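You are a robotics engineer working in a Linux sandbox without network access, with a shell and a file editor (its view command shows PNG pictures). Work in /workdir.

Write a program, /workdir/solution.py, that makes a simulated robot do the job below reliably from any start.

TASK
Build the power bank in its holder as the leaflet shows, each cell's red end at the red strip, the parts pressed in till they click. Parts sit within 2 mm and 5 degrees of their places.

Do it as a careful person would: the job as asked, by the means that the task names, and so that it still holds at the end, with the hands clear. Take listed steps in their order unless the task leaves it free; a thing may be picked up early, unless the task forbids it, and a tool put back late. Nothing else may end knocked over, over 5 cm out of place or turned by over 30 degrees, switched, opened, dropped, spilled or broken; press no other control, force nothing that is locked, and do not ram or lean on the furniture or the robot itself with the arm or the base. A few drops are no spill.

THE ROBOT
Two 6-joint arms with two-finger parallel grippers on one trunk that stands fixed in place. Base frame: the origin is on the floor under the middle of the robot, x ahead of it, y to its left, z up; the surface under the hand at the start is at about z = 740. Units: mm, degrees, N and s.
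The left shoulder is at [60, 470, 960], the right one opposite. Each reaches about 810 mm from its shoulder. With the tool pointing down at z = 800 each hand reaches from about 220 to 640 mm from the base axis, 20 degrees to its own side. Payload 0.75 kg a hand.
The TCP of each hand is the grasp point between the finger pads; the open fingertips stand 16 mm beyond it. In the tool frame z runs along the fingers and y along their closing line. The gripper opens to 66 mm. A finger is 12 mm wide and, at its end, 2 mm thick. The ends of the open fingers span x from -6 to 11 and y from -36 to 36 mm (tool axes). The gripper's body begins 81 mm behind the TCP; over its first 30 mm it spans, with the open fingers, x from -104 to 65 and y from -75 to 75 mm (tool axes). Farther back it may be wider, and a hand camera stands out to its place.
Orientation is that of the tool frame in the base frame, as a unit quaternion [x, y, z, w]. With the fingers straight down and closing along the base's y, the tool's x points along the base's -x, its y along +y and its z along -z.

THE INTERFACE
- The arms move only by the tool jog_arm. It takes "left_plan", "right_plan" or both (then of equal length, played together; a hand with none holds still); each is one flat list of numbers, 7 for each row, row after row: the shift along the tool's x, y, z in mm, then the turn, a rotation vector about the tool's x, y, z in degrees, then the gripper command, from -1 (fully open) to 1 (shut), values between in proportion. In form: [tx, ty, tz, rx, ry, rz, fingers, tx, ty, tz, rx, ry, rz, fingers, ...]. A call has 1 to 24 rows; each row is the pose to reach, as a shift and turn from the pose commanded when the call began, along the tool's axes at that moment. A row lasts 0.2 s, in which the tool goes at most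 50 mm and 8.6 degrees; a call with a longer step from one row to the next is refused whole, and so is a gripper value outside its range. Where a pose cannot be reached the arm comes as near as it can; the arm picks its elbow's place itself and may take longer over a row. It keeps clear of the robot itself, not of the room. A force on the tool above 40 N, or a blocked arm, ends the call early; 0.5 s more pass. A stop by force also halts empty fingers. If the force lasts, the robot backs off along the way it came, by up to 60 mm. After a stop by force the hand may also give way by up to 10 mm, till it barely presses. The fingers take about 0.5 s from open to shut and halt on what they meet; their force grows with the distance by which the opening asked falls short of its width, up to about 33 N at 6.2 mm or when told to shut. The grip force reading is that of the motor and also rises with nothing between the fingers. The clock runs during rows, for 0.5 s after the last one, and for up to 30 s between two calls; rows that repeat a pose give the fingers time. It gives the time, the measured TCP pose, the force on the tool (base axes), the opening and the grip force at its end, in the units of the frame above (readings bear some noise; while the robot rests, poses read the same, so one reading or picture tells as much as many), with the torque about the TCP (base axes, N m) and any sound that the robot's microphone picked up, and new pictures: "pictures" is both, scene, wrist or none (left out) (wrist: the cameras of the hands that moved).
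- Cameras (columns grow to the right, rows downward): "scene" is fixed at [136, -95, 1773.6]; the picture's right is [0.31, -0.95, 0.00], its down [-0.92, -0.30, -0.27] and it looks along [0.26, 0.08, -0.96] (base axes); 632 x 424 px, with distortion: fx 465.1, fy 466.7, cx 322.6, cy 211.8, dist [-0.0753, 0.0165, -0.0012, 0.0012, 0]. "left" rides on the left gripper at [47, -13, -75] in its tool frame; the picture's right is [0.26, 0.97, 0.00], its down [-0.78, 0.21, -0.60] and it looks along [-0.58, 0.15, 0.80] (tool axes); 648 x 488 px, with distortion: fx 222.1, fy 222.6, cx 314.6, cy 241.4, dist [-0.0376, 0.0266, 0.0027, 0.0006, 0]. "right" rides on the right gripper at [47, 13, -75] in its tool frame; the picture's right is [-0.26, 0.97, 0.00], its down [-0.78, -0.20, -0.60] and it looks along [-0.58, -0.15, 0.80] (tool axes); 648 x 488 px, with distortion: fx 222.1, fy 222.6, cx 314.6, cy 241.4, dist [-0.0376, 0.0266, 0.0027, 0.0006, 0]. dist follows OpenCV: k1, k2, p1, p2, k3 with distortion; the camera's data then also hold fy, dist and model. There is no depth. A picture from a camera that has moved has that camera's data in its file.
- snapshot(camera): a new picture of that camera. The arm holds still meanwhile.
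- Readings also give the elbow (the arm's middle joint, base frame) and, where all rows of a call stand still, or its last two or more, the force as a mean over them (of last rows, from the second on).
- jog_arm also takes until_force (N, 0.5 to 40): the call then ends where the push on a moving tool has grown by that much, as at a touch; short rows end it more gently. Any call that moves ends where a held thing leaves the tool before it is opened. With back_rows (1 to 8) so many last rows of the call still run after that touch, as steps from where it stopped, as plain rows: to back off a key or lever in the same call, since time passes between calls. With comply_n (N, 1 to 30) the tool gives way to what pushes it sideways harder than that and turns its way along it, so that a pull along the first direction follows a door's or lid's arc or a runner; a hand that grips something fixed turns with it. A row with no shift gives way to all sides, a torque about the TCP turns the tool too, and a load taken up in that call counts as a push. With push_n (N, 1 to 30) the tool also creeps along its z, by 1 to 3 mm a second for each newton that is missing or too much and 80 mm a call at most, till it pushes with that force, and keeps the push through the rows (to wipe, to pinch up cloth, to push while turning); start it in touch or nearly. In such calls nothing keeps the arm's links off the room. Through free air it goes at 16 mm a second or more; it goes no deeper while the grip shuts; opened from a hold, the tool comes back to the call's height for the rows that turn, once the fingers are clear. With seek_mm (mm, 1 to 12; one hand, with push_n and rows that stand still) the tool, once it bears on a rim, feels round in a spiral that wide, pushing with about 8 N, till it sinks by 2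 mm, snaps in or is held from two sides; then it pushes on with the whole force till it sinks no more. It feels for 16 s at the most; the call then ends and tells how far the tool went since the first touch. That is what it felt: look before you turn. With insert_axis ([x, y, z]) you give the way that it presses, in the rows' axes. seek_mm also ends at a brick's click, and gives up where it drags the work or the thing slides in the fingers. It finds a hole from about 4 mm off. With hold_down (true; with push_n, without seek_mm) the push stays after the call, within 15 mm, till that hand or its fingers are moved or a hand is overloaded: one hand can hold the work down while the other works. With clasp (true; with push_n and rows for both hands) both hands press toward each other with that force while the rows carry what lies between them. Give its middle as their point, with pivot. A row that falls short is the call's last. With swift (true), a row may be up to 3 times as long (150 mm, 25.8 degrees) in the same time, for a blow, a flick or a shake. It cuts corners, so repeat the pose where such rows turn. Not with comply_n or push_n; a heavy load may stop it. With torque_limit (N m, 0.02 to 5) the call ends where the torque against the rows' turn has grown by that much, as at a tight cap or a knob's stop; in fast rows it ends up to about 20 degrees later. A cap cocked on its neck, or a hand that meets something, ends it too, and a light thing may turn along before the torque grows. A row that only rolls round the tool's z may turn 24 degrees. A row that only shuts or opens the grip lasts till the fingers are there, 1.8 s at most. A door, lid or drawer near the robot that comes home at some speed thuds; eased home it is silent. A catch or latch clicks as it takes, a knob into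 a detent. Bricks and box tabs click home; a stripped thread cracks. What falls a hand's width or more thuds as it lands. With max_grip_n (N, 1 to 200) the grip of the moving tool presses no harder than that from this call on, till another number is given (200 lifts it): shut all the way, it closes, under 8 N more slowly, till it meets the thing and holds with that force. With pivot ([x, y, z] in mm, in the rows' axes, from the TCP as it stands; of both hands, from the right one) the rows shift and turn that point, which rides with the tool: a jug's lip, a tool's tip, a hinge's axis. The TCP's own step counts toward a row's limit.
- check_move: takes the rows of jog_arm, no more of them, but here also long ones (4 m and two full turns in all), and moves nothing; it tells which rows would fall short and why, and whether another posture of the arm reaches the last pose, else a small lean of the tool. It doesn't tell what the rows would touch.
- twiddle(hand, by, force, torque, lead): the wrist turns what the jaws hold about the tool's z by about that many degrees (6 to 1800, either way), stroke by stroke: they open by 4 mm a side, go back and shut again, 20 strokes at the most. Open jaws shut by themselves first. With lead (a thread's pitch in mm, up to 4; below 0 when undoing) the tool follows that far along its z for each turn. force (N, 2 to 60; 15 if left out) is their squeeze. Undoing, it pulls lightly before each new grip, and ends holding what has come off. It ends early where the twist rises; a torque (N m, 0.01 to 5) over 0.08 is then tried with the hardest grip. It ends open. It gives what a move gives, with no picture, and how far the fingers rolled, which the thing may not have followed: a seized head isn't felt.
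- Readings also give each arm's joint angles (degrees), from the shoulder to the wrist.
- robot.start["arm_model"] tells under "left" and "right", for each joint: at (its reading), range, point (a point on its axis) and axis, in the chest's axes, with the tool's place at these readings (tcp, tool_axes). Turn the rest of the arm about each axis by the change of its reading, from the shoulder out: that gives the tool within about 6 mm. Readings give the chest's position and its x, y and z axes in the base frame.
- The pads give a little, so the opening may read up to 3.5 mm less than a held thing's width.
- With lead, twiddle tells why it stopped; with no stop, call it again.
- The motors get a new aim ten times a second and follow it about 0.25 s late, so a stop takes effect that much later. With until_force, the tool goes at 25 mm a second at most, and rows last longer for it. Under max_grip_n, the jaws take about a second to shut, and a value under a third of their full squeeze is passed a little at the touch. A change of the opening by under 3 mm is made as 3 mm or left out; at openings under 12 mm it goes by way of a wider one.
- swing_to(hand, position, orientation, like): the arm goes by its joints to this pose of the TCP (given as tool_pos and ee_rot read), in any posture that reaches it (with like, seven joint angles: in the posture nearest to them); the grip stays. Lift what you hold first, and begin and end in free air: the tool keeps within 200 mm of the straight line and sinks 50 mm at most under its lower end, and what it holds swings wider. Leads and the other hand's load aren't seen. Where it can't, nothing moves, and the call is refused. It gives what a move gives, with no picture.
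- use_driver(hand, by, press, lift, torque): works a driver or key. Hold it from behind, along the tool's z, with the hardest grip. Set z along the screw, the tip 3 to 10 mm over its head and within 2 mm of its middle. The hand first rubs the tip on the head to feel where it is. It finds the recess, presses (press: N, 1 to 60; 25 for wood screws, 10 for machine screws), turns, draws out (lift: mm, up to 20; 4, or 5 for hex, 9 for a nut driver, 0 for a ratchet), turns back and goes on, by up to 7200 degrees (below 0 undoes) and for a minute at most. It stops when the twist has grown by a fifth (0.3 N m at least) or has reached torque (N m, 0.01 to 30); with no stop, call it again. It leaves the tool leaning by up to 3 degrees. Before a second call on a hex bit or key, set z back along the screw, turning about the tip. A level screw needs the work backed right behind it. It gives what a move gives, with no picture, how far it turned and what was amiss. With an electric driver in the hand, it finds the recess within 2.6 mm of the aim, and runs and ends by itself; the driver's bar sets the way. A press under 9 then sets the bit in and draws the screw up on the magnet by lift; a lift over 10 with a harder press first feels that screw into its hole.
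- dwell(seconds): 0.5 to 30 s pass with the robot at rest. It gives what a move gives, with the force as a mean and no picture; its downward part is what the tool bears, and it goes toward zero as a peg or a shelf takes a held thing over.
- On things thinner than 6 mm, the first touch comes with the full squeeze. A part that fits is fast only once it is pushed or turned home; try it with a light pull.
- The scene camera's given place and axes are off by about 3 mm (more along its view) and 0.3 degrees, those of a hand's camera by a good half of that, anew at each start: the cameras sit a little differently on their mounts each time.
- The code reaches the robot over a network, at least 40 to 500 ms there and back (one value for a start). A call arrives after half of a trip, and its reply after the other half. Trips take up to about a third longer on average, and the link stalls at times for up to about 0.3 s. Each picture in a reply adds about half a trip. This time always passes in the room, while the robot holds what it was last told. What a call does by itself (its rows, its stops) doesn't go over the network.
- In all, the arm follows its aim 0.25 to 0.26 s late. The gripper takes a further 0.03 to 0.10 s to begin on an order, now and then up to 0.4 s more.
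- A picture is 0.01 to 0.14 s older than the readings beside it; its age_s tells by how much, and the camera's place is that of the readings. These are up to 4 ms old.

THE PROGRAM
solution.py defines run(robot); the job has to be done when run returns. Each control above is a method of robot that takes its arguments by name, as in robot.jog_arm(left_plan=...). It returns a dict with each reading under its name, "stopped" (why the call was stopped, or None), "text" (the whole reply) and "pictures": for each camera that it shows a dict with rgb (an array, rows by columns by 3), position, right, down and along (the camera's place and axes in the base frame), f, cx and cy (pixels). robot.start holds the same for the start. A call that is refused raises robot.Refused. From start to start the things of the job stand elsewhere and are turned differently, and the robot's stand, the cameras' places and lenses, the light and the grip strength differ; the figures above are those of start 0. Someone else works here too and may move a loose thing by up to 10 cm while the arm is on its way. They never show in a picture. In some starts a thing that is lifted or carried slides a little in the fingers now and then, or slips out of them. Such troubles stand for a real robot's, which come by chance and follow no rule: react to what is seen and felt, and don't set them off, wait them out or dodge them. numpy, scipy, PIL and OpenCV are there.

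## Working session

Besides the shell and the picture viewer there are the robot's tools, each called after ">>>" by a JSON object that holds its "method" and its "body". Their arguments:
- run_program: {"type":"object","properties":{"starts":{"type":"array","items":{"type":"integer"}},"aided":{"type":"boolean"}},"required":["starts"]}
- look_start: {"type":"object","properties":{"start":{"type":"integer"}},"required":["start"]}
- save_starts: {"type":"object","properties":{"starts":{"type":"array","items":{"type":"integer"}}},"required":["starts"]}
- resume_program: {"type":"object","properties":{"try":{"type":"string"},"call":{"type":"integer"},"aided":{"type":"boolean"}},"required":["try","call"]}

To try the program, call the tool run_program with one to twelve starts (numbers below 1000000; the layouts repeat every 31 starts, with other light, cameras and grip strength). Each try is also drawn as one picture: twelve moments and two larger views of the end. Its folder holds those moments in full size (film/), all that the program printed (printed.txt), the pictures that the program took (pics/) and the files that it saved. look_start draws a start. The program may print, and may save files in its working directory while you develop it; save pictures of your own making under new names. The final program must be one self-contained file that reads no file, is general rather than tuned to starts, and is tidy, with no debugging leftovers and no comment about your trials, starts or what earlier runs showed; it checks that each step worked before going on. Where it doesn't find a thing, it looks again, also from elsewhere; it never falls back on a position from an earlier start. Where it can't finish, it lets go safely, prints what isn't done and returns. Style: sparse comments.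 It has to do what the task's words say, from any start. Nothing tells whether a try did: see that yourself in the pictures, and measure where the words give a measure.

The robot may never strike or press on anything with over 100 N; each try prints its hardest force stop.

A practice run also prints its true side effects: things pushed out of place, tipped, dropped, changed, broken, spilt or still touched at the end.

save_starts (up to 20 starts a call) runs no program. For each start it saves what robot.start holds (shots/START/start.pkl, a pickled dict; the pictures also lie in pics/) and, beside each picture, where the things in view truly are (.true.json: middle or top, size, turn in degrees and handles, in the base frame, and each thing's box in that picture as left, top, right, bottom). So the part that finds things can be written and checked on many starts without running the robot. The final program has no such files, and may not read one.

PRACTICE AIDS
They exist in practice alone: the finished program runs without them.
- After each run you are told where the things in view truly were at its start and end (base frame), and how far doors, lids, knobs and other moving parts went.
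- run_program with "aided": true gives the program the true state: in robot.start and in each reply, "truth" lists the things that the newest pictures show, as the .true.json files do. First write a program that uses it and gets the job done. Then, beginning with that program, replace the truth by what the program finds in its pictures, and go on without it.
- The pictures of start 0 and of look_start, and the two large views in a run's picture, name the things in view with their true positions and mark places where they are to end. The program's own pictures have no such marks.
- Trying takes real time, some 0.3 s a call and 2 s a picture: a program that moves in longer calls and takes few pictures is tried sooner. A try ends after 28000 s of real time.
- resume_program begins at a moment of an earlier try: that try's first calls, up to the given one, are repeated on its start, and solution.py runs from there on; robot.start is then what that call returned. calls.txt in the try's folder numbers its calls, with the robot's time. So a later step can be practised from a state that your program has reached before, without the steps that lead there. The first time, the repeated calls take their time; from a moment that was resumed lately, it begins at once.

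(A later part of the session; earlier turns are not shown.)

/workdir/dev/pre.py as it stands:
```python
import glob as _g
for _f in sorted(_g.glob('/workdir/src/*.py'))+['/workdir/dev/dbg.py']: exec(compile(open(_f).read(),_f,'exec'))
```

```bash
cd /workdir; head -c 7000 runs/076_start64/trace.txt; echo; cat /tmp/tc.py; cat /tmp/c.py; cat /tmp/v.py; cat /tmp/o.py
```

```text
11  look [ 0.11 -0.19 -0.97] 287
26  look [ 0.37 -0.02 -0.93] 230
27  look [ 0.05  0.   -1.  ] 227
28  look [-0.1  -0.05 -0.99] 234
29  look [ 0.06 -0.02 -1.  ] 228
31  look [ 0.37  0.1  -0.92] 225
32  look [ 0.06  0.07 -1.  ] 226
33  look [ 0.04 -0.03 -1.  ] 232
34  look [ 0.04  0.09 -1.  ] 229
34 STOCK short 1.06 [ 582 -217  748] | long  0.76 [540 247 746] | lid 1.22 [358  28 766] | cell 1.19 [532 247 756] | cell 1.09 [467 223 758] | cell 1.08 [532 301 756] | cell 1.07 [546 165 756] | cell 1.05 [398 312 755] | cell 1.00 [330 217 750] | charg 1.15 [ 624 -266  761] | red s 1.14 [658 245 756] | white 1.06 [611 246 756] | guard 1.00 [ 655 -185  755] | torch 1.29 [ 543 -158  751] | butto 1.25 [ 552 -198  751] | gauge 1.27 [ 409 -276  745]
35  look [ 0.05  0.   -1.  ] 123
35 EXAMINE charger True [ 624.4 -267.5  758.3] z[ 0.   -0.02  1.  ] h-6 true [ 625 -267  759] t0 y-96 755-763
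35 PLAN charger pick:r/25@0 seat:r/24@0
38  refit [ 0.9 -0.5  0.5] [ 1. -1. -0.] sc 0.62 sh 0.67 [ 625.3 -268.   758.8] z[-0.02 -0.03  1.  ] h-6 true [ 625 -267  759] t0 y-96 755-763
39  refit [-0.2 -0.1 -0.8] [0. 0. 0.] sc 0.76 sh 0.80 [ 625.1 -268.1  758. ] z[-0.01 -0.04  1.  ] h-6 true [ 625 -267  759] t0 y-96 755-763
47 SETBACK in check_grip the charger is not in the fingers as it should be
53  look [ 0.45  0.13 -0.88] 186
54  look [ 0.09 -0.2  -0.98] 189
54 STOCK short 1.10 [ 582 -217  748] | long  0.76 [540 247 746] | lid 1.22 [358  28 766] | cell 1.19 [532 247 756] | cell 1.09 [467 223 758] | cell 1.08 [532 301 756] | cell 1.07 [546 165 756] | cell 1.05 [398 312 755] | cell 1.00 [330 217 750] | red s 1.14 [658 245 756] | white 1.06 [611 246 756] | guard 0.82 [ 655 -187  754] | torch 1.29 [ 543 -158  751] | butto 1.20 [ 553 -200  750] | gauge 1.01 [ 410 -278  745] | charg 0.54 [ 628 -266  757]
55  look [ 0.03  0.03 -1.  ] 126
55 EXAMINE charger True [ 638.5 -265.7  758.3] z[ 0.02 -0.03  1.  ] h4 true [ 639 -265  759] t0 y-86 755-763
55 PLAN charger pick:r/26@0L-5 seat:r/24@0
56  refit [ 0.6 -0.3 -0.2] [ 0. -1.  0.] sc 0.65 sh 0.73 [ 639.1 -266.   758.1] z[ 0.   -0.03  1.  ] h4 true [ 639 -265  759] t0 y-86 755-763
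57  refit [-0.1  0.3 -0. ] [0. 0. 0.] sc 0.80 sh 0.81 [ 639.  -265.7  758.1] z[ 0.   -0.03  1.  ] h4 true [ 639 -265  759] t0 y-86 755-763
65 SETBACK in check_grip the charger is not in the fingers as it should be
71  look [ 0.45  0.13 -0.89] 186
72  look [ 0.13 -0.24 -0.96] 190
72 STOCK short 1.13 [ 583 -217  748] | long  0.76 [540 247 746] | lid 1.22 [358  28 766] | cell 1.19 [532 247 756] | cell 1.09 [467 223 758] | cell 1.08 [532 301 756] | cell 1.07 [546 165 756] | cell 1.05 [398 312 755] | cell 1.00 [330 217 750] | red s 1.14 [658 245 756] | white 1.06 [611 246 756] | guard 0.96 [ 656 -187  754] | torch 1.07 [ 544 -159  750] | butto 1.19 [ 553 -200  750] | gauge 1.01 [ 410 -278  745] | charg 0.74 [ 660 -258  756]
73  look [-0.    0.09 -1.  ] 122
73 EXAMINE charger True [ 659.7 -258.1  755.9] z[ 0.31 -0.04  0.95] h-3 true [ 660 -257  756] t18 y-93 743-770
73 PLAN charger None
74  look [-0.03  0.08 -1.  ] 127
74 EXAMINE charger True [ 659.7 -258.   755.9] z[ 0.3  -0.04  0.95] h-3 true [ 660 -257  756] t18 y-93 743-770
74 PLAN charger None
76  refit [-0.2  1.  -0. ] [ 0. -0. -0.] sc 0.65 sh 0.67 [ 659.5 -256.9  755.9] z[ 0.3  -0.04  0.95] h-3 true [ 660 -257  756] t18 y-93 743-770
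77  refit [-0.3 -0.4  0.5] [ 0.  0. -0.] sc 0.61 sh 0.64 [ 659.1 -257.3  756.3] z[ 0.3  -0.05  0.95] h-3 true [ 660 -257  756] t18 y-93 743-770
86 SHOVE True [ 29. -51.   0.]
88  look [ 0.08 -0.03 -1.  ] 122
88 EXAMINE charger True [ 661.6 -260.6  755.3] z[ 0.3  -0.01  0.95] h-4 true [ 662 -259  756] t18 y-94 742-770
88 PLAN charger None
91  refit [-0.4  0.9 -0.1] [ 2. -0. -1.] sc 0.77 sh 0.70 [ 661.2 -259.7  755.2] z[ 0.29 -0.04  0.95] h-4 true [ 662 -259  756] t18 y-94 742-770
92  refit [-0.1 -0.   0.1] [ 0.  0. -0.] sc 0.86 sh 0.75 [ 661.1 -259.7  755.4] z[ 0.3  -0.04  0.95] h-4 true [ 662 -259  756] t18 y-94 742-770
102 SHOVE True [ 30. -51.   0.]
103  look [ 0.07  0.16 -0.98] 124
103 EXAMINE charger True [ 661.4 -259.7  754.7] z[ 0.29 -0.04  0.96] h-4 true [ 662 -259  756] t18 y-94 742-770
103 PLAN charger None
106  refit [ 0.2 -0.6  1. ] [-0.  1.  0.] sc 0.84 sh 0.76 [ 661.6 -260.3  755.7] z[ 0.3  -0.04  0.95] h-4 true [ 662 -259  756] t18 y-94 742-770
107  refit [-0.1  0.4 -0.1] [-0.  0.  0.] sc 0.95 sh 0.80 [ 661.5 -259.9  755.6] z[ 0.3  -0.04  0.95] h-4 true [ 662 -259  756] t18 y-94 742-770
115 SHOVE True [ 30. -52.   1.]
116  look [ 0.1  -0.04 -0.99] 118
116 EXAMINE charger True [ 665.3 -263.3  754.3] z[ 0.3  -0.    0.95] h-5 true [ 665 -262  755] t18 y-95 741-769
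116 PLAN charger None
118  refit [-0.8  1.7  0.7] [ 2.  0. -1.] sc 0.59 sh 0.63 [ 664.5 -261.7  755. ] z[ 0.3  -0.04  0.95] h-5 true [ 665 -262  755] t18 y-95 741-769
119  refit [ 0.3 -0.1 -0.5] [ 0.  0. -0.] sc 0.62 sh 0.63 [ 664.8 -261.8  754.5] z[ 0.3  -0.04  0.95] h-6 true [ 665 -262  755] t18 y-95 741-769
124 SHOVE True [ 30. -50.   0.]
126  look [ 0.09 -0.04 -1.  ] 122
126 EXAMINE charger False [ 694.8 -313.7  754.5] z[ 0.3  -0.04  0.95] h-6 true [ 668 -264  754] t18 y-96 740-768
127  look [ 0.3   0.21 -0.93] 192
128  look [ 0.17 -0.15 -0.97] 189
128 STOCK short 1.01 [ 582 -217  748] | long  0.76 [540 247 746] | lid 1.22 [358  28 766] | cell 1.19 [532 247 756] | cell 1.09 [467 223 758] | cell 1.08 [532 301 756] | cell 1.07 [546 165 756] | cell 1.05 [398 312 755] | cell 1.00 [330 217 750] | red s 1.14 [658 245 756] | white 1.06 [611 246 756] | guard 0.56 [ 655 -187  754] | torch 1.07 [ 544 -159  750] | butto 1.24 [ 553 -200  750] | gauge 1.01 [ 410 -278  745] | charg 0.85 [ 668 -265  754]
129  look [ 0.05  0.05 -1.  ] 121
129 EXAMINE charger True [ 667.4 -265.3  753.2] z[ 0.3  -0.04  0.95] h-6 true [ 668 -264  754] t18 y-96 740-768
129 PLAN charger None
130  look [ 0.04  0.04 -1.  ] 121
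130 EXAMINE charger True [ 667.3 -265.2  753.3] z[ 0.3  -0.04  0.95] h-6 true [ 668 -264  754] t18 y-96 740-768
130 PLAN charger None
132  refit [ 0.3  0.8 -0.5] [-0. -0.  0.] sc 0.62 sh 0.61 [ 667.6 -264.4  752.8] z[ 0.3  -0.03  0.95] h-7 true [ 668 -264  754] t18 y-96 740-768
133  refit [-0.8 -0.2  0.3] [-0.  0. -0.] sc 0.59 sh 0.60 [ 666.8 -264.6  753. ] z[ 0.3  -0.03  0.95] h-7 true [ 668 -264  754] t18 y-96 740-768
143 SHOVE True [ 22. -38.  -0.]
145  look [ 0.05 -0.01 -1.  ] 121
145 EXAMINE charger True [ 669.6 -267.2  753.1] z[ 0.29 -0.04  0.96] h-9 true [ 670 -266  753] t17 y-98 740-767
145 PLAN charger None
146  refit [-0.3  0.9 -0.1] [ 0. -1.  0.] sc 0.71 sh 0.72 [ 669.2 -266.3  753. ] z[ 0.28 -0.05  0.96] h-8 true [ 670 -266  753] t17 y-98 740-767
147  refit [-0.2  0.1 -0.2] [-0.  0.  0.] sc 0.76 sh 0.70 [ 669.  -266.2  752.9] z[ 0.28 -0.05  0.96] h-8 true [ 670 -266  753] t17 y-98 740-767
153 SHOVE True [ 14. -25.  -0.]
154  look [ 0.06 -0.01 -1.  ] 124
154 EXAMINE charger True [ 669.3 -266.9  753. ] z[ 0.29 -0.04  0.96] h-9 true [ 670 -266  753] t17 y-98 740-767
154 PLAN charger None
157  refit [0.3 0.2 0. ] [ 1. -0.  0.] sc 0.93 
exec(open('/workdir/dev/pre.py').read())
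# tc.py run a-b [name] : true places of cells per call with pictures
D=load(sys.argv[1]); a,b=map(int,sys.argv[2].split('-')); nm=sys.argv[3] if len(sys.argv)>3 else 'cell'; last=None
for c in range(a,b+1):
    n,k,r=D['log'][c-D['base']]
    if r.get('heard'): print(c,'heard',r['heard'])
    if r.get('pictures') and 'truth' in r:
        s=' '.join(str(tuple(int(v) for v in t['centre'])).replace(' ','') for t in sorted(r['truth'],key=lambda t:t['centre'][1]) if NAMES.get(t['name'])==nm)
        if s!=last: print(c,s)
        last=s
exec(open('/workdir/dev/pre.py').read())
# c.py run name calls [half scale] : crops round the believed place of a part, with its likeness map
D=load(sys.argv[1]); name=sys.argv[2]; ims=[]; lab=[]; half=int(sys.argv[4]) if len(sys.argv)>4 else 50; sc=float(sys.argv[5]) if len(sys.argv)>5 else 3; L=[]
for c in map(int,sys.argv[3].split(',')):
    while not D['log'][c-D['base']][2].get('pictures'): c-=1
    b=bench_at(D,c); r=D['log'][c-D['base']][2]; p=next((p for p in b.parts if p.name==name and not p.seated),globals().get("p"))
    for A in b.arms:
        if A.side in r['pictures']:
            A.reply=r; b.other(A).reply=r; v=b.view(A); b.scene([]); v.cover(b.things(p)); ims.append(crop(v,p.middle,half,sc)); lab.append(c)
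            v.rgb=np.repeat(v.likeness(p.kind.marks.colours[0])[...,None]*255,3,2); L.append(crop(v,p.middle,half,sc,1))
mont(ims+L,len(ims),'/tmp/v.png',labels=lab*2)
exec(open('/workdir/dev/pre.py').read())
# usage: v.py run call,call,... [half scale cols]   (nearest earlier picture of each call)
D=load(sys.argv[1]); base=D['base']; ims=[]; lab=[]
half=int(sys.argv[3]) if len(sys.argv)>3 else 70; sc=float(sys.argv[4]) if len(sys.argv)>4 else 3
for c in map(int,sys.argv[2].split(',')):
    while not D['log'][c-base][2].get('pictures'): c-=1
    n,k,r=D['log'][c-base]
    for side,p in r.get('pictures',{}).items():
        v=View(p,MOUNTS.get(side)); ims.append(crop(v,TIP+Z*3,half,sc) if half else cv2.resize(p['rgb'][::-1,::-1],None,fx=sc,fy=sc)); lab.append(c)
mont(ims,min(len(ims),int(sys.argv[5]) if len(sys.argv)>5 else 3),'/tmp/v.png',labels=lab)
exec(open('/workdir/dev/pre.py').read())
# o.py name half scale run:call ... : overlay of believed pose
name=sys.argv[1]; half=int(sys.argv[2]); sc=float(sys.argv[3]); ims=[]; lab=[]; DS={}
for a in sys.argv[4:]:
    run,cs=a.split(':'); D=load(run)
    for c in map(int,cs.split(',')):
        k=c
        while not D['log'][k-D['base']][2].get('pictures'): k-=1
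        b=bench_at(D,c); r=D['log'][k-D['base']][2]; b.scene([])
        for A in b.arms:
            if A.side in r['pictures']:
                p=A.held or min((p for p in b.parts if p.name==name),key=lambda p:norm(p.middle-A.tip)+999*p.seated)
                p.fitted=True; A.reply=r; b.other(A).reply=r; v=b.view(A); ims.append(overlay(v,[p],sc,(p.middle,int(2*half*sc),int(2*half*sc)))); lab.append('%s %d'%(run[4:],c))
mont(ims,min(len(ims),4),'/tmp/v.png',labels=lab)
```

```bash
cd /workdir; cat /tmp/l.py; python /tmp/l.py 076_start64 right 36-68 | cut -c1-220; rm -f /tmp/v.png; python /tmp/v.py 076_start64 38,39,47,56,57,65 110 2.2 3
```

```text
exec(open('/workdir/dev/pre.py').read())
# l.py run side a-b ...
D=load(sys.argv[1]); s=sys.argv[2]
for rng in sys.argv[3:]:
    a,b=map(int,rng.split('-'))
    for c in range(a,b+1):
        n,k,r=D['log'][c-D['base']]
        if s+'_tool_pos' not in r: continue
        A=bench_at(D,c).arms[s=='right']
        print(c,n[:4],len(k.get(s+'_plan',[]))//7,A.tip.round(1),turn_of(A.tool@inv(pose(rotation=DOWN))).round(1),'F',r[s+'_wrist_force'],'op',r[s+'_opening'],r[s+'_grip_force'],r.get('heard') or '',(r['stopped'] or '')[:40])
    print()
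36 jog_ 24 [ 624.7 -284.5  810.2] [ -0.7 -13.4  61.2] F [-15.7, -3.9, 1.0] op 58.0 0.0  
37 jog_ 24 [ 640.6 -294.3  811.6] [ 20.2   5.8 -58.8] F [-19.4, -2.7, 1.5] op 58.0 0.1  
38 jog_ 10 [ 645.3 -298.6  803. ] [ 20.6  18.7 -94.3] F [-21.5, -2.0, 1.4] op 58.0 0.0  
39 jog_ 11 [ 624.8 -275.7  776.4] [ 22.7  18.9 -94.5] F [19.8, 3.3, -5.2] op 41.0 0.0  
40 jog_ 6 [ 625.4 -275.3  767.7] [ 22.6  19.  -94.2] F [-18.4, -2.2, 3.1] op 41.0 0.0  
41 jog_ 3 [ 622.6 -275.8  763.1] [ 22.3  19.1 -94. ] F [5.9, 1.7, 1.8] op 41.0 0.0  
42 jog_ 5 [ 625.1 -275.7  763.8] [ 22.5  19.  -94.4] F [-13.1, -2.2, 2.9] op 41.0 0.1  
43 jog_ 4 [ 623.9 -275.5  763.6] [ 22.4  19.3 -94.4] F [18.4, 2.7, -5.3] op 41.0 0.1  
44 jog_ 5 [ 625.5 -275.6  761. ] [ 22.7  19.  -94.5] F [-8.7, -1.4, 3.2] op 41.0 0.1  
45 jog_ 5 [ 625.2 -276.1  764.7] [ 22.6  18.8 -94.2] F [11.2, 2.0, -6.3] op 41.0 0.0  
46 jog_ 5 [ 625.6 -275.9  762.4] [ 22.6  18.7 -94.2] F [3.3, 1.2, 2.7] op 41.0 0.1  
47 jog_ 3 [ 625.6 -276.1  762.4] [ 22.9  18.8 -94.4] F [6.8, 0.3, 4.9] op 0.0 20.1  
48 jog_ 3 [ 623.4 -277.1  760.1] [ 22.2  19.  -94.2] F [-5.2, -2.0, 2.6] op 48.0 0.0  
49 swin 0 [ 623.4 -277.1  760.1] [ 22.2  19.  -94.2] F [-5.8, -0.9, 3.2] op 48.0 0.0  
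50 jog_ 8 [ 623.5 -278.4  802.2] [ 22.3  18.6 -94.3] F [14.0, 2.3, -4.7] op 48.0 0.1  
51 swin 0 [ 623.4 -278.6  802.1] [ 22.2  18.5 -94.3] F [11.8, 3.0, 0.0] op 48.0 0.0  
52 jog_ 17 [ 395.  -470.3  977.2] [  6.7  -9.1 -93.8] F [8.9, 1.1, 1.0] op 48.0 0.1  
53 jog_ 16 [ 593.8 -298.4  817.3] [ 25.2  -8.3 -39.9] F [-10.7, -3.5, 2.8] op 48.0 0.1  
54 jog_ 17 [ 614.2 -271.6  832.1] [  8.9  -4.8 -84.9] F [-16.8, -6.2, 0.4] op 48.0 0.0  
55 jog_ 11 [ 613.9 -281.2  782.9] [  21.     6.5 -113.8] F [15.2, 4.9, -4.8] op 48.0 0.0  
56 jog_ 11 [ 643.9 -298.6  801.8] [ 22.3  17.3 -83.9] F [-20.1, -1.5, 2.0] op 58.0 0.0  
57 jog_ 10 [ 640.3 -274.   778.3] [ 23.2  16.8 -83.3] F [1.9, -0.1, 4.3] op 41.0 0.0  
58 jog_ 6 [ 638.7 -273.1  763.4] [ 23.4  17.1 -83.3] F [-7.8, -0.7, 3.3] op 41.0 0.1  
59 jog_ 3 [ 638.8 -273.   765.8] [ 23.3  17.2 -83. ] F [-5.0, -0.9, -4.0] op 41.0 0.0  
60 jog_ 5 [ 640.7 -272.   762. ] [ 23.8  17.2 -83.1] F [8.3, 0.0, 6.0] op 41.2 1.3  
61 jog_ 4 [ 639.8 -273.5  762.1] [ 23.5  17.2 -83.3] F [21.9, 3.2, -5.9] op 41.0 0.1  
62 jog_ 4 [ 639.2 -274.1  761.4] [ 23.5  17.2 -83.2] F [-14.6, -1.7, 4.1] op 40.8 0.1  
63 jog_ 4 [ 640.5 -273.4  764.5] [ 23.6  16.8 -83.2] F [15.6, 0.9, -6.0] op 41.0 0.0  
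64 jog_ 5 [ 641.  -272.6  762.1] [ 23.9  16.9 -83.5] F [-15.1, -2.5, 5.1] op 41.0 0.0  
65 jog_ 3 [ 641.  -272.2  760.2] [ 23.8  17.1 -83.4] F [-3.6, -0.8, 1.5] op 0.0 19.3  
66 jog_ 3 [ 640.3 -272.6  760.1] [ 23.6  17.2 -83. ] F [-17.2, -3.6, 3.2] op 47.5 0.2  
67 swin 0 [ 640.3 -272.6  760.1] [ 23.6  17.2 -83. ] F [-17.1, -3.3, 2.6] op 47.5 0.0  
68 jog_ 8 [ 639.4 -272.8  798.8] [ 23.4  17.3 -83.2] F [5.4, 1.0, -5.0] op 47.5 0.1  
```

View /tmp/v.png

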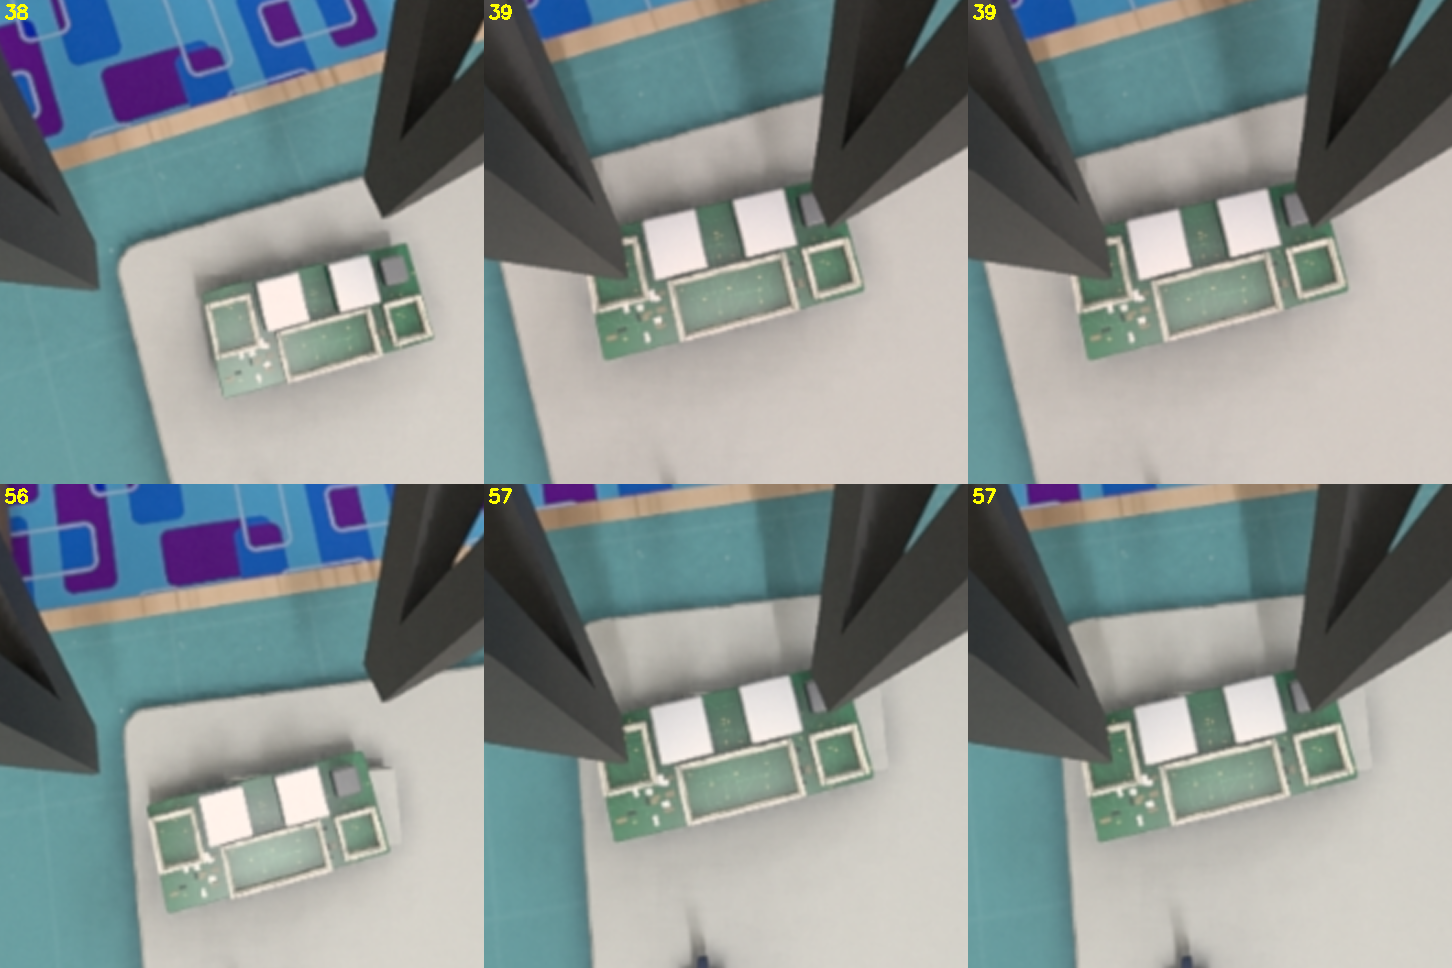

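```bash
cd /workdir; cat src/b_models.py; cat src/d_arm.py
```

```text
# ---------------------------------------------------------------- the things of the job

MAT, PALE, BLACK, AMBER, INK = (78, 130, 133), (180, 179, 172), (66, 65, 65), (165, 120, 60), (35, 36, 36)
GREEN, CREAM, STEEL, BLUE, RED = (70, 115, 78), (215, 208, 185), (178, 178, 179), (60, 78, 145), (210, 82, 72)
MINT, YELLOW, ORANGE, WHITE = (82, 172, 120), (215, 200, 70), (215, 130, 65), (230, 229, 222)
MIRROR, CHIP, GOLD = (110, 140, 140), (80, 78, 80), (190, 160, 100)
SIDEWAYS = pose(rotation=turn(Y * 90))
SIDES = (-1, 1)
FLOOR = 18.0
BAYS = 75.7 - 22 * np.arange(6)
SLOT, POCKET = -49.05, -70.6
SOCKETS = {'torch': (26.0, -3.83, 5.3, 6.3), 'gauge': (0.0, 7.6, 13.3, 5.75), 'button': (-24.85, 7.09, 4.8, 4.8)}


def holder_shape():
    """The origin is on the table, and the charger's pocket lies toward -y."""
    s = [prism(rounded(49.5, 109.4, 5.6), 0, 4.9, BLACK), box(-43.5, 43.5, -96.1, 96.1, 4.9, 15.5, AMBER)]
    for a in SIDES:
        s.append(box(-40, 40, a * 92.8, a * 96.1, 15.5, 20.8, AMBER))
        for b in SIDES:
            s += [prism(circle(a * 42.8, b * 103.35, 3.2, 12), 4.9, 5, WHITE), box(a * 40, a * 43.5, b * 46, b * 96.1, 15.5, 20.8, AMBER)]
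    return Shape(s)


def shell_shape():
    outline = rounded(38.8, 91.7, 4.5)
    s = [prism(outline, 15.5, FLOOR, BLACK), box(-30.3, 30.3, SLOT - 1.8, SLOT + 1.8, FLOOR, FLOOR + 0.1, INK)]
    for a in SIDES:
        s += [prism([p for p in outline if a * p[0] > 35.6] + [(a * 35.56, b * 91.3) for b in SIDES], FLOOR, 25.2, BLACK),
              prism([(b * x, a * y) for b in SIDES for x, y in ((35.56, 88.5), (35.56, 91.3), (34.3, 91.7))], FLOOR, 25.2, BLACK),
              box(a * 35.56, a * 36.5, -86.4, 86.4, 25.2, 27.6, BLACK), box(-33.7, 33.7, a * 88.5, a * 89.2, 25.2, 27.6, BLACK),
              box(-35.56, 35.56, SLOT + a * 1.8, SLOT + a * 4.4, FLOOR, 26.2, BLACK),
              box(a * 30.3, a * 35.56, SLOT - 1.8, SLOT + 1.8, FLOOR, 26.2, BLACK),
              box(a * 33.2, a * 34.7, POCKET - 16.8, POCKET + 16.4, FLOOR, 19.9, BLACK)]
        s += [box(a * 15, a * 33.2, POCKET - 0.2 + b * 15.15, POCKET - 0.2 + b * 16.6, FLOOR, 19.9, BLACK) for b in SIDES]
    for y in BAYS:
        s += [box(20.35, 27.35, y - 1, y + 1, FLOOR, FLOOR + 0.05, RED), box(22.85, 24.85, y - 3.5, y + 3.5, FLOOR, FLOOR + 0.06, RED),
              box(-24.75, -23, y - 3.55, y + 3.55, FLOOR, FLOOR + 0.05, PALE), box(-32.6, 32.6, y + 9.5, y + 12.5, FLOOR, 26.2, BLACK)]
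    return Shape(s)


def charger_shape():
    s = [box(-32.85, 32.85, -14.8, 14.8, 0, 2.5, GREEN), box(-28.65, -21.25, -11.55, -4.15, 2.5, 5.5, CHIP)]
    s += [box(a * 4.72, a * 17.07, -14.2, -0.68, 2.5, 7.7, STEEL) for a in SIDES]
    return Shape(s + [wall for socket in SOCKETS.values() for wall in rim(*socket, 1.22, 2.5, 4.2, CREAM)])


def guard_shape():
    return Shape([box(-30, 30, -1.4, 1.4, 0, 17, BLUE)] +
                 [box(x - 2.55, x + 2.55, -1.5, 1.5, 10.6, 15.5, CHIP) for x in (-18, -9, 9, 18)] +
                 [box(x - 1.1, x + 1.1, -1.5, 1.5, 1.6, 5.6, GOLD) for x in range(-12, 13, 6)])


def strip_shape(colour):
    return Shape([box(-65, 65, -1, 1, 0, 17, colour)] +
                 [prism(circle(x, 9, 4.5, 12), -1.2, 1.2, STEEL, pose(rotation=turn(X * 90))) for x in range(-55, 56, 22)])


def cell_shape():
    return Shape([prism(circle(0, 0, radius, n), a, b, colour, SIDEWAYS) for radius, n, a, b, colour in (
        (9, 24, -32.4, 24.6, MINT), (9, 24, 24.6, 32, RED), (7.4, 16, -32.5, -32.4, MIRROR), (7, 16, 32, 32.1, PALE))])


def lid_shape():
    return Shape([prism(rounded(39, 92, 5.3), 0, 13, STEEL), prism(circle(-25.1, -63.9, 5, 16), 13, 13.1, ORANGE),
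                  prism(circle(26.3, -75, 4.1, 16), 13, 13.1, WHITE), box(-13, 13, -69.3, -57.5, 13, 13.1, INK)])


def tray_shape(half_x, blocks):
    """A tray with its rails and stands, each given by its middle, half size and top."""
    return Shape([prism(rounded(half_x - 0.3, 84.7, 7), 0, 6, PALE)] +
                 [box(x - a, x + a, y - b, y + b, 6, top, PALE, True) for x, y, a, b, top in blocks])


def finger_shape(side):
    """One finger in the tool's frame when the gripper is shut."""
    def section(z, x0, x1, y0, y1):
        return [(x, side * y, z) for x in (x0, x1) for y in (y0, y1)]
    middle, knee = section(-38, -21.75, 18.5, 5.45, 25.55), section(-58, -27, 27, 7.6, 37.6)
    return Shape([Solid(section(16, -2.2, 7.7, 0, 1.9) + middle, INK),
                  Solid(middle + section(-49, -27, 27, 6.8, 36.8) + knee, INK, True),
                  Solid(section(-58, -19, 19, 7.6, 40) + section(-85, -19, 19, 9, 40), INK, True)], 2.5)


SHAPES = {'holder': holder_shape(), 'shell': shell_shape(), 'charger': charger_shape(), 'guard': guard_shape(), 'cell': cell_shape(), 'lid': lid_shape(),
          'long tray': tray_shape(150, [(x, y + s * 8, 23, 1.3, 9) for x in (-104, -6) for y in (-54, 0, 54) for s in SIDES] +
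                                  [(x + s * 3.2, y, 2, 5, 12) for x in (72, 118) for y in (-44, 44) for s in SIDES]),
          'short tray': tray_shape(100, [(73.5 + s * 3.8, y, 2, 5, 12) for y in (16, 55.5) for s in SIDES] +
                                   [(0, 54, 10.5, 4.3, 11), (-60, -25, 4, 4.8, 11), (-66, 45, 3, 3, 11), (46, -48, 24, 10, 15)]),
          'red strip': strip_shape(RED), 'white strip': strip_shape(WHITE),
          'gauge': Shape([box(-13, 13, -5.4, 5.4, 0, 16, WHITE), box(-12.2, 12.2, -4.9, 4.9, 16, 16.1, INK)]),
          'torch': Shape([box(-5, 5, -5.95, 5.95, 0, 13.75, YELLOW), prism(circle(0, 0, 4, 16), 13.75, 14, MIRROR)]),
          'button': Shape([Solid([(*c, z) for r, z in ((4, 0), (4.5, 0.5), (4.5, 16.5), (4, 17)) for c in circle(0, 0, r)], ORANGE)])}
FINGERS = [finger_shape(side) for side in SIDES]
PALM = Shape([box(-40, 40, -75, 75, -150, -81, INK, True), box(-104, 0, -28, 28, -140, -81, INK, True),
              box(30, 65, -32, 32, -110, -68, INK, True), box(-40, 40, -45, 45, -235, -150, INK, True)], 12)


# ---------------------------------------------------------------- the arms

SHOULDER = np.array([60, 470, 960.0])
UPPER, KINK, FORE, HAND = 305.85, 11.227, 300.0, 199.8
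MOUNTS = {'left': pose((47.08, -12.48, -75.46), turn((-31.173, -23.963, 72.406))),
          'right': pose((46.97, 12.46, -76.13), turn((-25.712, -33.354, 100.766)))}
LOWEST, HIGHEST = np.array([-120, -60, 28, -110, 10, -168]), np.array([120, 69.3, 160, 110, 118, 168])
STIFFNESS = np.array([0.75, 4.6, 3.96, 1.36, 0.65, 0.18])  # N m for each degree
PLAY = np.array([0.28, 0.78, 0.5, 0.18, 0.22, 0.35])  # degrees by which friction holds each joint back
ERROR_SIZES = np.r_[1, 1.5, 1.5, 3, 3, 3, 1e-3, 0.15, 0.3, 0.5, 0.7, 1e-3, 1, 1, 1.5, 0.3, 0.3, 0.3]
TIP = np.array([2.75, 0, 16])
OPEN = 66.0


class Setback(Exception):
    """A step did not work and has to be tried anew."""


class GiveUp(Exception):
    """The job cannot go on."""


class Link:
    """The robot's controls, with an ear for parts that click home or pop out again."""

    def __init__(self, robot):
        self.robot, self.start, self.clicks, self.mark = robot, robot.start, 0, 0

    def call(self, control, **arguments):
        try:
            reply = getattr(self.robot, control)(**arguments)
        except self.robot.Refused as refusal:
            raise Setback(refusal) from None
        heard = str(reply.get('heard'))
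        self.clicks += heard.count('snap') + heard.count('click') - heard.count('pop')
        return reply

    def listen(self):
        self.mark = self.clicks

    @property
    def clicked(self):
        return self.clicks > self.mark


def spin(axis, degrees):
    c, s = np.cos(np.radians(degrees)), np.sin(np.radians(degrees))
    i, j = (axis + 1) % 3, (axis + 2) % 3
    R = np.zeros(np.shape(degrees) + (3, 3))
    R[..., axis, axis], R[..., i, i], R[..., j, j], R[..., j, i], R[..., i, j] = 1, c, c, s, -s
    return R


def linkage(shoulder, q):
    """A point on each joint's axis, the axes and the tool's pose, for one or many rows of joint angles."""
    q = np.moveaxis(np.asarray(q, float), -1, 0)
    waist = spin(2, q[0])
    elbow = shoulder + UPPER * (waist @ spin(1, q[1] + KINK))[..., 2]
    fore = waist @ spin(1, q[1] + q[2]) @ spin(2, q[3])
    wrist = elbow + FORE * fore[..., 2]
    T = np.zeros(q.shape[1:] + (4, 4))
    T[..., :3, :3] = fore @ spin(1, q[4]) @ spin(2, q[5])
    T[..., :3, 3], T[..., 3, 3] = wrist + HAND * T[..., :3, 2], 1
    points = np.stack(np.broadcast_arrays(shoulder, shoulder, elbow, wrist, wrist, wrist), -2)
    axes = np.stack([waist[..., 2], waist[..., 1], waist[..., 1], fore[..., 2], fore[..., 1], T[..., :3, 2]], -2)
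    return points, axes, T


def angles(shoulder, T):
    """The joint angles for one or many poses of the tool; beyond its reach the arm is straight."""
    w = T[..., :3, 3] - HAND * T[..., :3, 2] - shoulder
    d = norm(w)
    waist, slope = np.degrees(np.arctan2(w[..., 1], w[..., 0])), np.degrees(np.arccos(w[..., 2] / d))
    upper = slope - np.degrees(np.arccos(np.clip((UPPER ** 2 + d * d - FORE ** 2) / (2 * UPPER * d), -1, 1)))
    fore = slope + np.degrees(np.arccos(np.clip((FORE ** 2 + d * d - UPPER ** 2) / (2 * FORE * d), -1, 1)))
    M = np.swapaxes(spin(2, waist) @ spin(1, fore), -1, -2) @ T[..., :3, :3]
    wrist = np.degrees([np.arctan2(M[..., 1, 2], M[..., 0, 2]), np.arccos(np.clip(M[..., 2, 2], -1, 1)),
                        np.arctan2(M[..., 2, 1], -M[..., 2, 0])])
    return np.stack([waist, upper - KINK, fore - upper + KINK, *wrist], -1)


def weight_torques(points, axes, T):
    elbow, wrist = points[..., 2, :], points[..., 3, :]
    masses = ((0.8, (points[..., 0, :] + elbow) / 2, 1), (0.75, (elbow + wrist) / 2, 2), (1.0, T[..., :3, :] @ (15, 0, -120, 1), 5))
    return sum((np.cross(at[..., None, :] - points, -0.0098 * kg * Z) * axes).sum(-1) * (np.arange(6) <= last)
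               for kg, at, last in masses)


class Arm:
    """One arm: where it truly is, and how far its aim must lead for its soft, sticky joints to follow."""

    def __init__(self, link, side):
        self.link, self.side = link, side
        self.sign = 1 if side == 'left' else -1
        self.shoulder = SHOULDER * (1, self.sign, 1)
        self.mount, self.error = MOUNTS[side], np.zeros(len(ERROR_SIZES))
        self.local = np.eye(4)  # what a close look adds to the calibration, good till the arm travels on
        self.play = np.c_[np.zeros(6), PLAY]
        self.play_doubt = np.tile(np.diag([0.3, 0.12]) ** 2, (6, 1, 1))
        self.ways, self.push = np.zeros(6), np.zeros(3)
        self.read(link.start)
        self.aim, self.grip, self.gain = self.q - self.sag(self.q), OPEN, np.ones(3)
        self.held = self.hold = self.width = None

    def read(self, reply):
        self.reply, self.opening = reply, reply[self.side + '_opening']
        q = np.delete(np.array(reply[self.side + '_joint angles'], float), 2) * (-self.sign, 1, 1, -self.sign, 1, -self.sign)
        points, axes, T = linkage(self.shoulder, q)
        R = Rotation.from_quat(reply[self.side + '_ee_rot']).as_matrix()
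        J = np.r_[np.radians(np.cross(axes, T[:3, 3] - points).T), 1.5 * axes.T, 1.5 * np.eye(6)]
        miss = np.r_[reply[self.side + '_tool_pos'] - T[:3, 3], 1.5 * turn_of(R @ T[:3, :3].T), np.zeros(6)]
        self.q = q + np.linalg.lstsq(J, miss, rcond=None)[0]

    def tool_at(self, q, error=None):
        e = self.error if error is None else error
        bent = q + e[:6] + e[6:12] * weight_torques(*linkage(self.shoulder, q))
        return self.local @ linkage(self.shoulder, bent)[2] @ pose(e[12:15])

    def camera_at(self, q, error=None):
        e = self.error if error is None else error
        return self.tool_at(q, e) @ turned(self.mount, e[15:], TIP)

    def joints_for(self, T):
        q = angles(self.shoulder, inv(self.local) @ T @ pose(-self.error[12:15])) - self.error[:6]
        return q - self.error[6:12] * weight_torques(*linkage(self.shoulder, q))

    @property
    def tool(self):
        return self.tool_at(self.q)

    @property
    def tip(self):
        return apply(self.tool, TIP)

    def sag(self, q):
        weight = (0, 0.145, 0, 0, 0.5, 0) * weight_torques(*linkage(self.shoulder, q))
        return self.play[:, 0] + (0, -0.05, 0.5, 0, 0.05, 0) + weight - self.give(q, self.push)

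    def give(self, q, force, at=TIP):
        """How far the joints' aims must lead for a point of the tool to push with a force."""
        points, axes, T = linkage(self.shoulder, q)
        return (np.cross(apply(T, at)[..., None, :] - points, np.asarray(force)[..., None, :] / 1000) * axes).sum(-1) / STIFFNESS

    def leads(self, path):
        """The aims that take the joints along a path, and the way each joint goes last."""
        path = np.vstack([self.q, path])
        ways = np.clip(np.diff(path, axis=0) / 0.02, -1, 1)
        ways = np.vstack([ways[0], ways])
        return path - self.sag(path) + ways * self.play[:, 1], ways[-1]

    def learn(self, before):
        """Takes in how far each joint fell short of its aim in a free move."""
        travel, ways = np.abs(self.q - before), self.ways
        drift = 0.03 + 0.008 * min(travel[:5].sum(), 25)
        miss = self.q - self.aim - self.sag(self.q) + ways * self.play[:, 1]
        noise = 0.09 + np.array([0, 0.03, 0.07, 0, 0.04, 0]) / np.tan(np.radians(np.clip(self.q[2] - KINK, 10, 90))) ** 2
        for j in range(6):
            P = self.play_doubt[j] = self.play_doubt[j] + np.diag([drift, drift / 10]) ** 2
            h = np.array([1, -ways[j]])
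            if abs(ways[j]) == 1 and travel[j] > 0.1:
                gain = P @ h / (h @ P @ h + noise[j] ** 2)
                self.play[j] += gain * np.clip(miss[j], -1, 1)
                self.play_doubt[j] = P - np.outer(gain, h @ P)
        self.play[:, 1] = np.clip(self.play[:, 1], 0.03, 1.3)

    def line(self, T, step=10, start=None):
        """Joint angles along the straight way of the tool to a pose, slower toward the end."""
        start = self.tool if start is None else start
        far, angle = gap(start, T)
        u = np.linspace(0, 1, int(max(far / step, angle / 5)) + 3)[1:]
        return self.joints_for(np.array([blend(start, T, v) for v in 1 - (1 - u) ** 1.5]))

    def steady(self):
        """Sets the aim outright to where the arm stands, since a stop may have changed it unnoticed."""
        aim = self.q - self.sag(self.q)
        T = linkage(self.shoulder, aim)[2]
        like = np.insert(aim * (-self.sign, 1, 1, -self.sign, 1, -self.sign), 2, 0)
        with contextlib.suppress(Setback):
            self.read(self.link.call('swing_to', hand=self.side, position=T[:3, 3].tolist(), like=like.tolist(),
                                     orientation=Rotation.from_matrix(T[:3, :3]).as_quat().tolist()))
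            self.aim = self.q if self.reply['stopped'] else aim


def hand(T, opening, fitted=False):
    """The two fingers and the gripper's body."""
    return [Body(shape, T @ pose(Y * side * np.clip(opening, 0, OPEN) / 2), fitted) for shape, side in zip(FINGERS, SIDES)] + \
           [Body(PALM, T, False)]


def send(aims, pictures='none'):
    """Plays rows of joint aims for one arm or both, cut up so that the robot accepts them."""
    arms = list(aims)
    rows = np.stack([np.vstack([arm.aim, aims[arm]]) for arm in arms], 1)
    if np.abs(np.diff(rows, axis=0)).max() > 180:
        raise Setback('a joint would pass its end')
    rows[1:] += np.maximum(KINK + 15.5 - rows[1:, :, 2:3], 0) * (0, -0.5, 1, 0, -0.5, 0)  # a straighter elbow is refused
    poses = [linkage(arm.shoulder, rows[:, k])[2] for k, arm in enumerate(arms)]
    steps = np.max([[max(np.divide(gap(A, B), (44, 7.8))) for A, B in zip(P, P[1:])] for P in poses], 0)
    steps = np.maximum(steps, np.abs(np.diff(rows, axis=0)).max((1, 2)) / 12)
    rows = np.vstack([np.linspace(a, b, int(n) + 2)[1:] for a, b, n in zip(rows, rows[1:], steps)])
    for start in range(0, len(rows), 24):
        now, plans = rows[start:start + 24], {}
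        for k, arm in enumerate(arms):
            relative = inv(linkage(arm.shoulder, arm.aim)[2]) @ linkage(arm.shoulder, now[:, k])[2]
            fingers = np.full(len(now), 1 - 2 * np.clip(arm.grip / OPEN, 0, 1))
            plans[arm.side + '_plan'] = np.c_[relative[:, :3, 3], turn_of(relative), fingers].ravel().tolist()
        reply = arms[0].link.call('jog_arm', **plans, pictures=pictures if start + 24 >= len(rows) else 'none')
        cut = reply['stopped'] or next((key for key in reply if 'out of reach' in key), None)
        for k, arm in enumerate(arms):
            arm.read(reply)
            arm.aim = arm.q if cut else now[-1, k]
        if cut:
            raise Setback(cut)
    return reply


def move(paths, pictures='none', free=True, wait=1):
    """Takes arms along their joint paths."""
    before, aims = {arm: arm.q for arm in paths}, {}
    rows = max(len(np.reshape(path, (-1, 6))) for path in paths.values()) + 1 + wait
    for arm, path in paths.items():
        lead, arm.ways = arm.leads(np.reshape(path, (-1, 6)))
        aims[arm] = np.vstack([lead] + [lead[-1]] * (rows - len(lead)))
    reply = send(aims, pictures)
    for arm in paths if free else []:
        if gap(arm.tool, arm.tool_at(np.reshape(paths[arm], (-1, 6))[-1]))[0] > 35:
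            arm.steady()
            raise Setback('an arm is off its way')
        arm.learn(before[arm])
    return reply
```

```bash
cd /workdir; cat dev/pre.py; cat mk; ls dev; cat dev/r1.py dev/r5.py 2>/dev/null
```

```text
import glob as _g
for _f in sorted(_g.glob('/workdir/src/*.py'))+['/workdir/dev/dbg.py']: exec(compile(open(_f).read(),_f,'exec'))
#!/bin/bash
# mk runner "cfg dict"
cd /workdir; echo "CFG=dict($2)" > /tmp/cfg.py; python dev/build.py dev/rec.py dev/trace.py /tmp/cfg.py dev/$1.py; python -c "import solution"
base0.py
build.py
cam0.py
dbg.py
e1.py
e2.py
e3.py
e4.py
e5.py
e6.py
e7.py
ed.py
lay.py
models_p.py
mont.py
offl.py
orth.py
pre.py
r1.py
r2.py
r3.py
r4.py
r5.py
rec.py
trace.py
x.py
_run=run
def run(robot):
    robot=Rec(robot); VERB[0]=CFG.get('v',2); LOUD[0]=CFG.get('loud',0)
    try: _run(robot)
    except Exception: crash()
    finally: finish()
def run(robot):
    robot=Rec(robot); VERB[0]=CFG.get('v',2); LOUD[0]=CFG.get('loud',1)
    try:
        t=robot.start['t']; best=None
        for name,call in CFG['sts']:
            D=pickle.load(open(glob.glob('/workdir/runs/'+name)[0]+'/log.pkl','rb')); r=D['log'][call-D['base']][2]
            d=norm(np.subtract(r['left_tool_pos'],robot.start['left_tool_pos']))+norm(np.subtract(r['right_tool_pos'],robot.start['right_tool_pos']))+abs(r['t']-t)/10
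            if best is None or d<best[0]: best=d,name,call
        b=resumed(robot,*best[1:])
        exec(CFG.get('pre',''))
        for k in CFG['steps']: put_in(b,*STEPS[k]); look_over(b)
        if CFG.get('finish'):
            globals()['prepare']=lambda b:0; build(b)
        if CFG.get('withdraw'): withdraw(b)
    except GiveUp as e: say(0,'GIVEUP',e)
    except Exception: crash()
    finally: finish()
```

```bash
cd /workdir; sed -n '/PLAN gauge/,$p' runs/076_start81/trace.txt | cut -c1-170 | head -70; grep STOCK runs/076_start81/trace.txt | head -1
```

```text
118 PLAN gauge None
119  look [ 0.21  0.41 -0.89] 132
120  look [ 0.29  0.56 -0.77] 148
120 EXAMINE gauge True [615.8 -18.3 745.4] z[-0.37 -0.93  0.  ] h-22 true [624 -18 745] t90 y68 740-751
120 PLAN gauge None
120 FETCH False
121  refit [ 1.1  1.2 -1. ] [0. 0. 0.] sc 1.10 sh 0.85 [616.9 -17.1 744.4] z[-0.37 -0.93  0.  ] h-22 true [624 -18 745] t90 y68 740-751
122  refit [ 0.4  0.  -0.6] [-0.  0.  0.] sc 1.16 sh 0.89 [617.3 -17.1 743.8] z[-0.37 -0.93  0.  ] h-22 true [624 -18 745] t90 y68 740-751
132 SHOVE True [  2. -89.  -2.]
134  look [ 0.21  0.03 -0.98] 132
134 EXAMINE gauge False [ 617.3 -107.1  743.8] z[-0.37 -0.93  0.  ] h-22 true [625 -19 745] t90 y68 740-751
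135  look [ 0.38  0.28 -0.88] 187
136  look [ 0.21 -0.05 -0.98] 193
136 STOCK short 1.12 [ 491 -257  748] | long  1.08 [502 200 746] | lid 1.22 [363 -12 765] | cell 1.27 [495 201 753] | cell 1.27 [496 147 755] | cell 1.09 [311 236 750] | 
137  look [ 0.2   0.32 -0.93] 138
138  look [ 0.28  0.56 -0.78] 123
138 EXAMINE gauge True [616.9 -18.  745.4] z[-0.38 -0.93  0.  ] h-22 true [625 -19 745] t90 y68 740-751
138 PLAN gauge None
139  look [ 0.24  0.36 -0.9 ] 132
140  look [ 0.26  0.55 -0.79] 126
140 EXAMINE gauge True [616.8 -18.2 745.4] z[-0.38 -0.92  0.  ] h-22 true [625 -19 745] t90 y68 740-751
140 PLAN gauge None
140 FETCH False
142  refit [ 1.   1.  -0.3] [0. 0. 0.] sc 1.12 sh 0.86 [617.9 -17.2 745.1] z[-0.38 -0.93  0.  ] h-22 true [625 -19 745] t90 y68 740-751
143  refit [ 0.6 -0.1 -1.4] [-0.  0.  0.] sc 1.15 sh 0.86 [618.5 -17.3 743.8] z[-0.38 -0.93  0.  ] h-22 true [625 -19 745] t90 y68 740-751
154 SHOVE True [  2. -89.  -2.]
156  look [ 0.09  0.19 -0.98] 129
156 EXAMINE gauge False [ 618.5 -107.3  743.8] z[-0.38 -0.93  0.  ] h-22 
157  look [ 0.4   0.23 -0.89] 191
158  look [ 0.33 -0.21 -0.92] 190
158 STOCK short 1.12 [ 491 -257  748] | long  1.08 [502 200 746] | lid 1.22 [363 -12 765] | cell 1.27 [495 201 753] | cell 1.27 [496 147 755] | cell 1.09 [311 236 750] | 
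159  look [ 0.2   0.08 -0.98] 134
160  look [ 0.6  -0.16 -0.78] 127
160 EXAMINE gauge True [603.4 -25.5 753. ] z[-0.93  0.36  0.  ] h104 
160 PLAN gauge None
161  look [ 0.23  0.08 -0.97] 128
162  look [ 0.58 -0.18 -0.79] 126
162 EXAMINE gauge True [604.  -25.2 753. ] z[-0.93  0.38  0.  ] h98 
162 PLAN gauge None
164  refit [ 2.8 -4.  -5.8] [-0.  0. -1.] sc 0.51 sh 0.43 [606.8 -29.2 747.2] z[-0.92  0.39  0.  ] h161 
165  refit [ 2.5  0.6 -3.5] [-0.  0.  1.] sc 0.48 sh 0.46 [609.3 -28.6 743.7] z[-0.93  0.37 -0.  ] h-101 
173 SETBACK in check_grip the gauge is not in the fingers as it should be
180  look [ 0.45  0.3  -0.84] 187
182  look [ 0.18 -0.41 -0.9 ] 192
182 STOCK short 1.12 [ 491 -257  748] | long  1.08 [502 200 746] | lid 0.71 [362 -13 765] | cell 1.27 [495 201 753] | cell 1.27 [496 147 755] | cell 1.09 [311 236 750] | 
185  look [ 0.22  0.38 -0.9 ] 129
186  look [ 0.03  0.78 -0.63] 152
188  look [ 0.31 -0.51 -0.8 ] 150
190  look [ 0.24  0.41 -0.88] 122
191  look [ 0.51  0.01 -0.86] 149
191 EXAMINE gauge True [633.5 -18.2 748.1] z[-0.  0. -1.] h-3 true [642 -20 748] t180 y-94 740-756
191 PLAN gauge None
192  look [ 0.21  0.36 -0.91] 131
193  look [ 0.05  0.76 -0.64] 151
195  look [ 0.32 -0.5  -0.81] 150
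197  look [ 0.23  0.4  -0.89] 125
198  look [ 0.51  0.02 -0.86] 148
198 EXAMINE gauge True [633.2 -18.4 748.1] z[-0.  0. -1.] h-3 true [642 -20 748] t180 y-94 740-756
198 PLAN gauge None
198 FETCH False
200  refit [ 1.3  0.1 -1.3] [-0. -0. -0.] sc 1.09 sh 0.95 [634.5 -18.3 746.8] z[ 0.  0. -1.] h-4 true [642 -20 748] t180 y-94 740-756
200 SETBACK in shove the gauge is not where it was
206  look [ 0.31  0.19 -0.93] 131
207  look [ 0.04  0.58 -0.82] 150
209  look [ 0.29 -0.5  -0.82] 146
211  look [ 0.72 -0.17 -0.68] 149
212  look [ 0.    0.64 -0.77] 153
212 EXAMINE gauge True [634.  -19.8 748.1] z[ 0. -0. -1.] h-4 true [642 -20 748] t180 y-94 740-756
212 PLAN gauge None
212 FETCH False
34 STOCK short 1.12 [ 491 -257  748] | long  1.08 [502 200 746] | lid 1.22 [363 -12 765] | cell 1.27 [495 201 753] | cell 1.27 [496 147 755] | cell 1.09 [311 236 750] | cell 1.09 [470  80 749] | cell 0.97 [282 103 749] | cell 0.96 [502 305 746] | charg 0.85 [ 525 -312  760] | red s 1.17 [620 200 755] | white 1.03 [575 200 754] | guard 0.83 [ 568 -237  755] | torch 1.18 [467 -80 745] | butto 1.24 [ 597 -178  744] | gauge 1.27 [617 -17 746]
```

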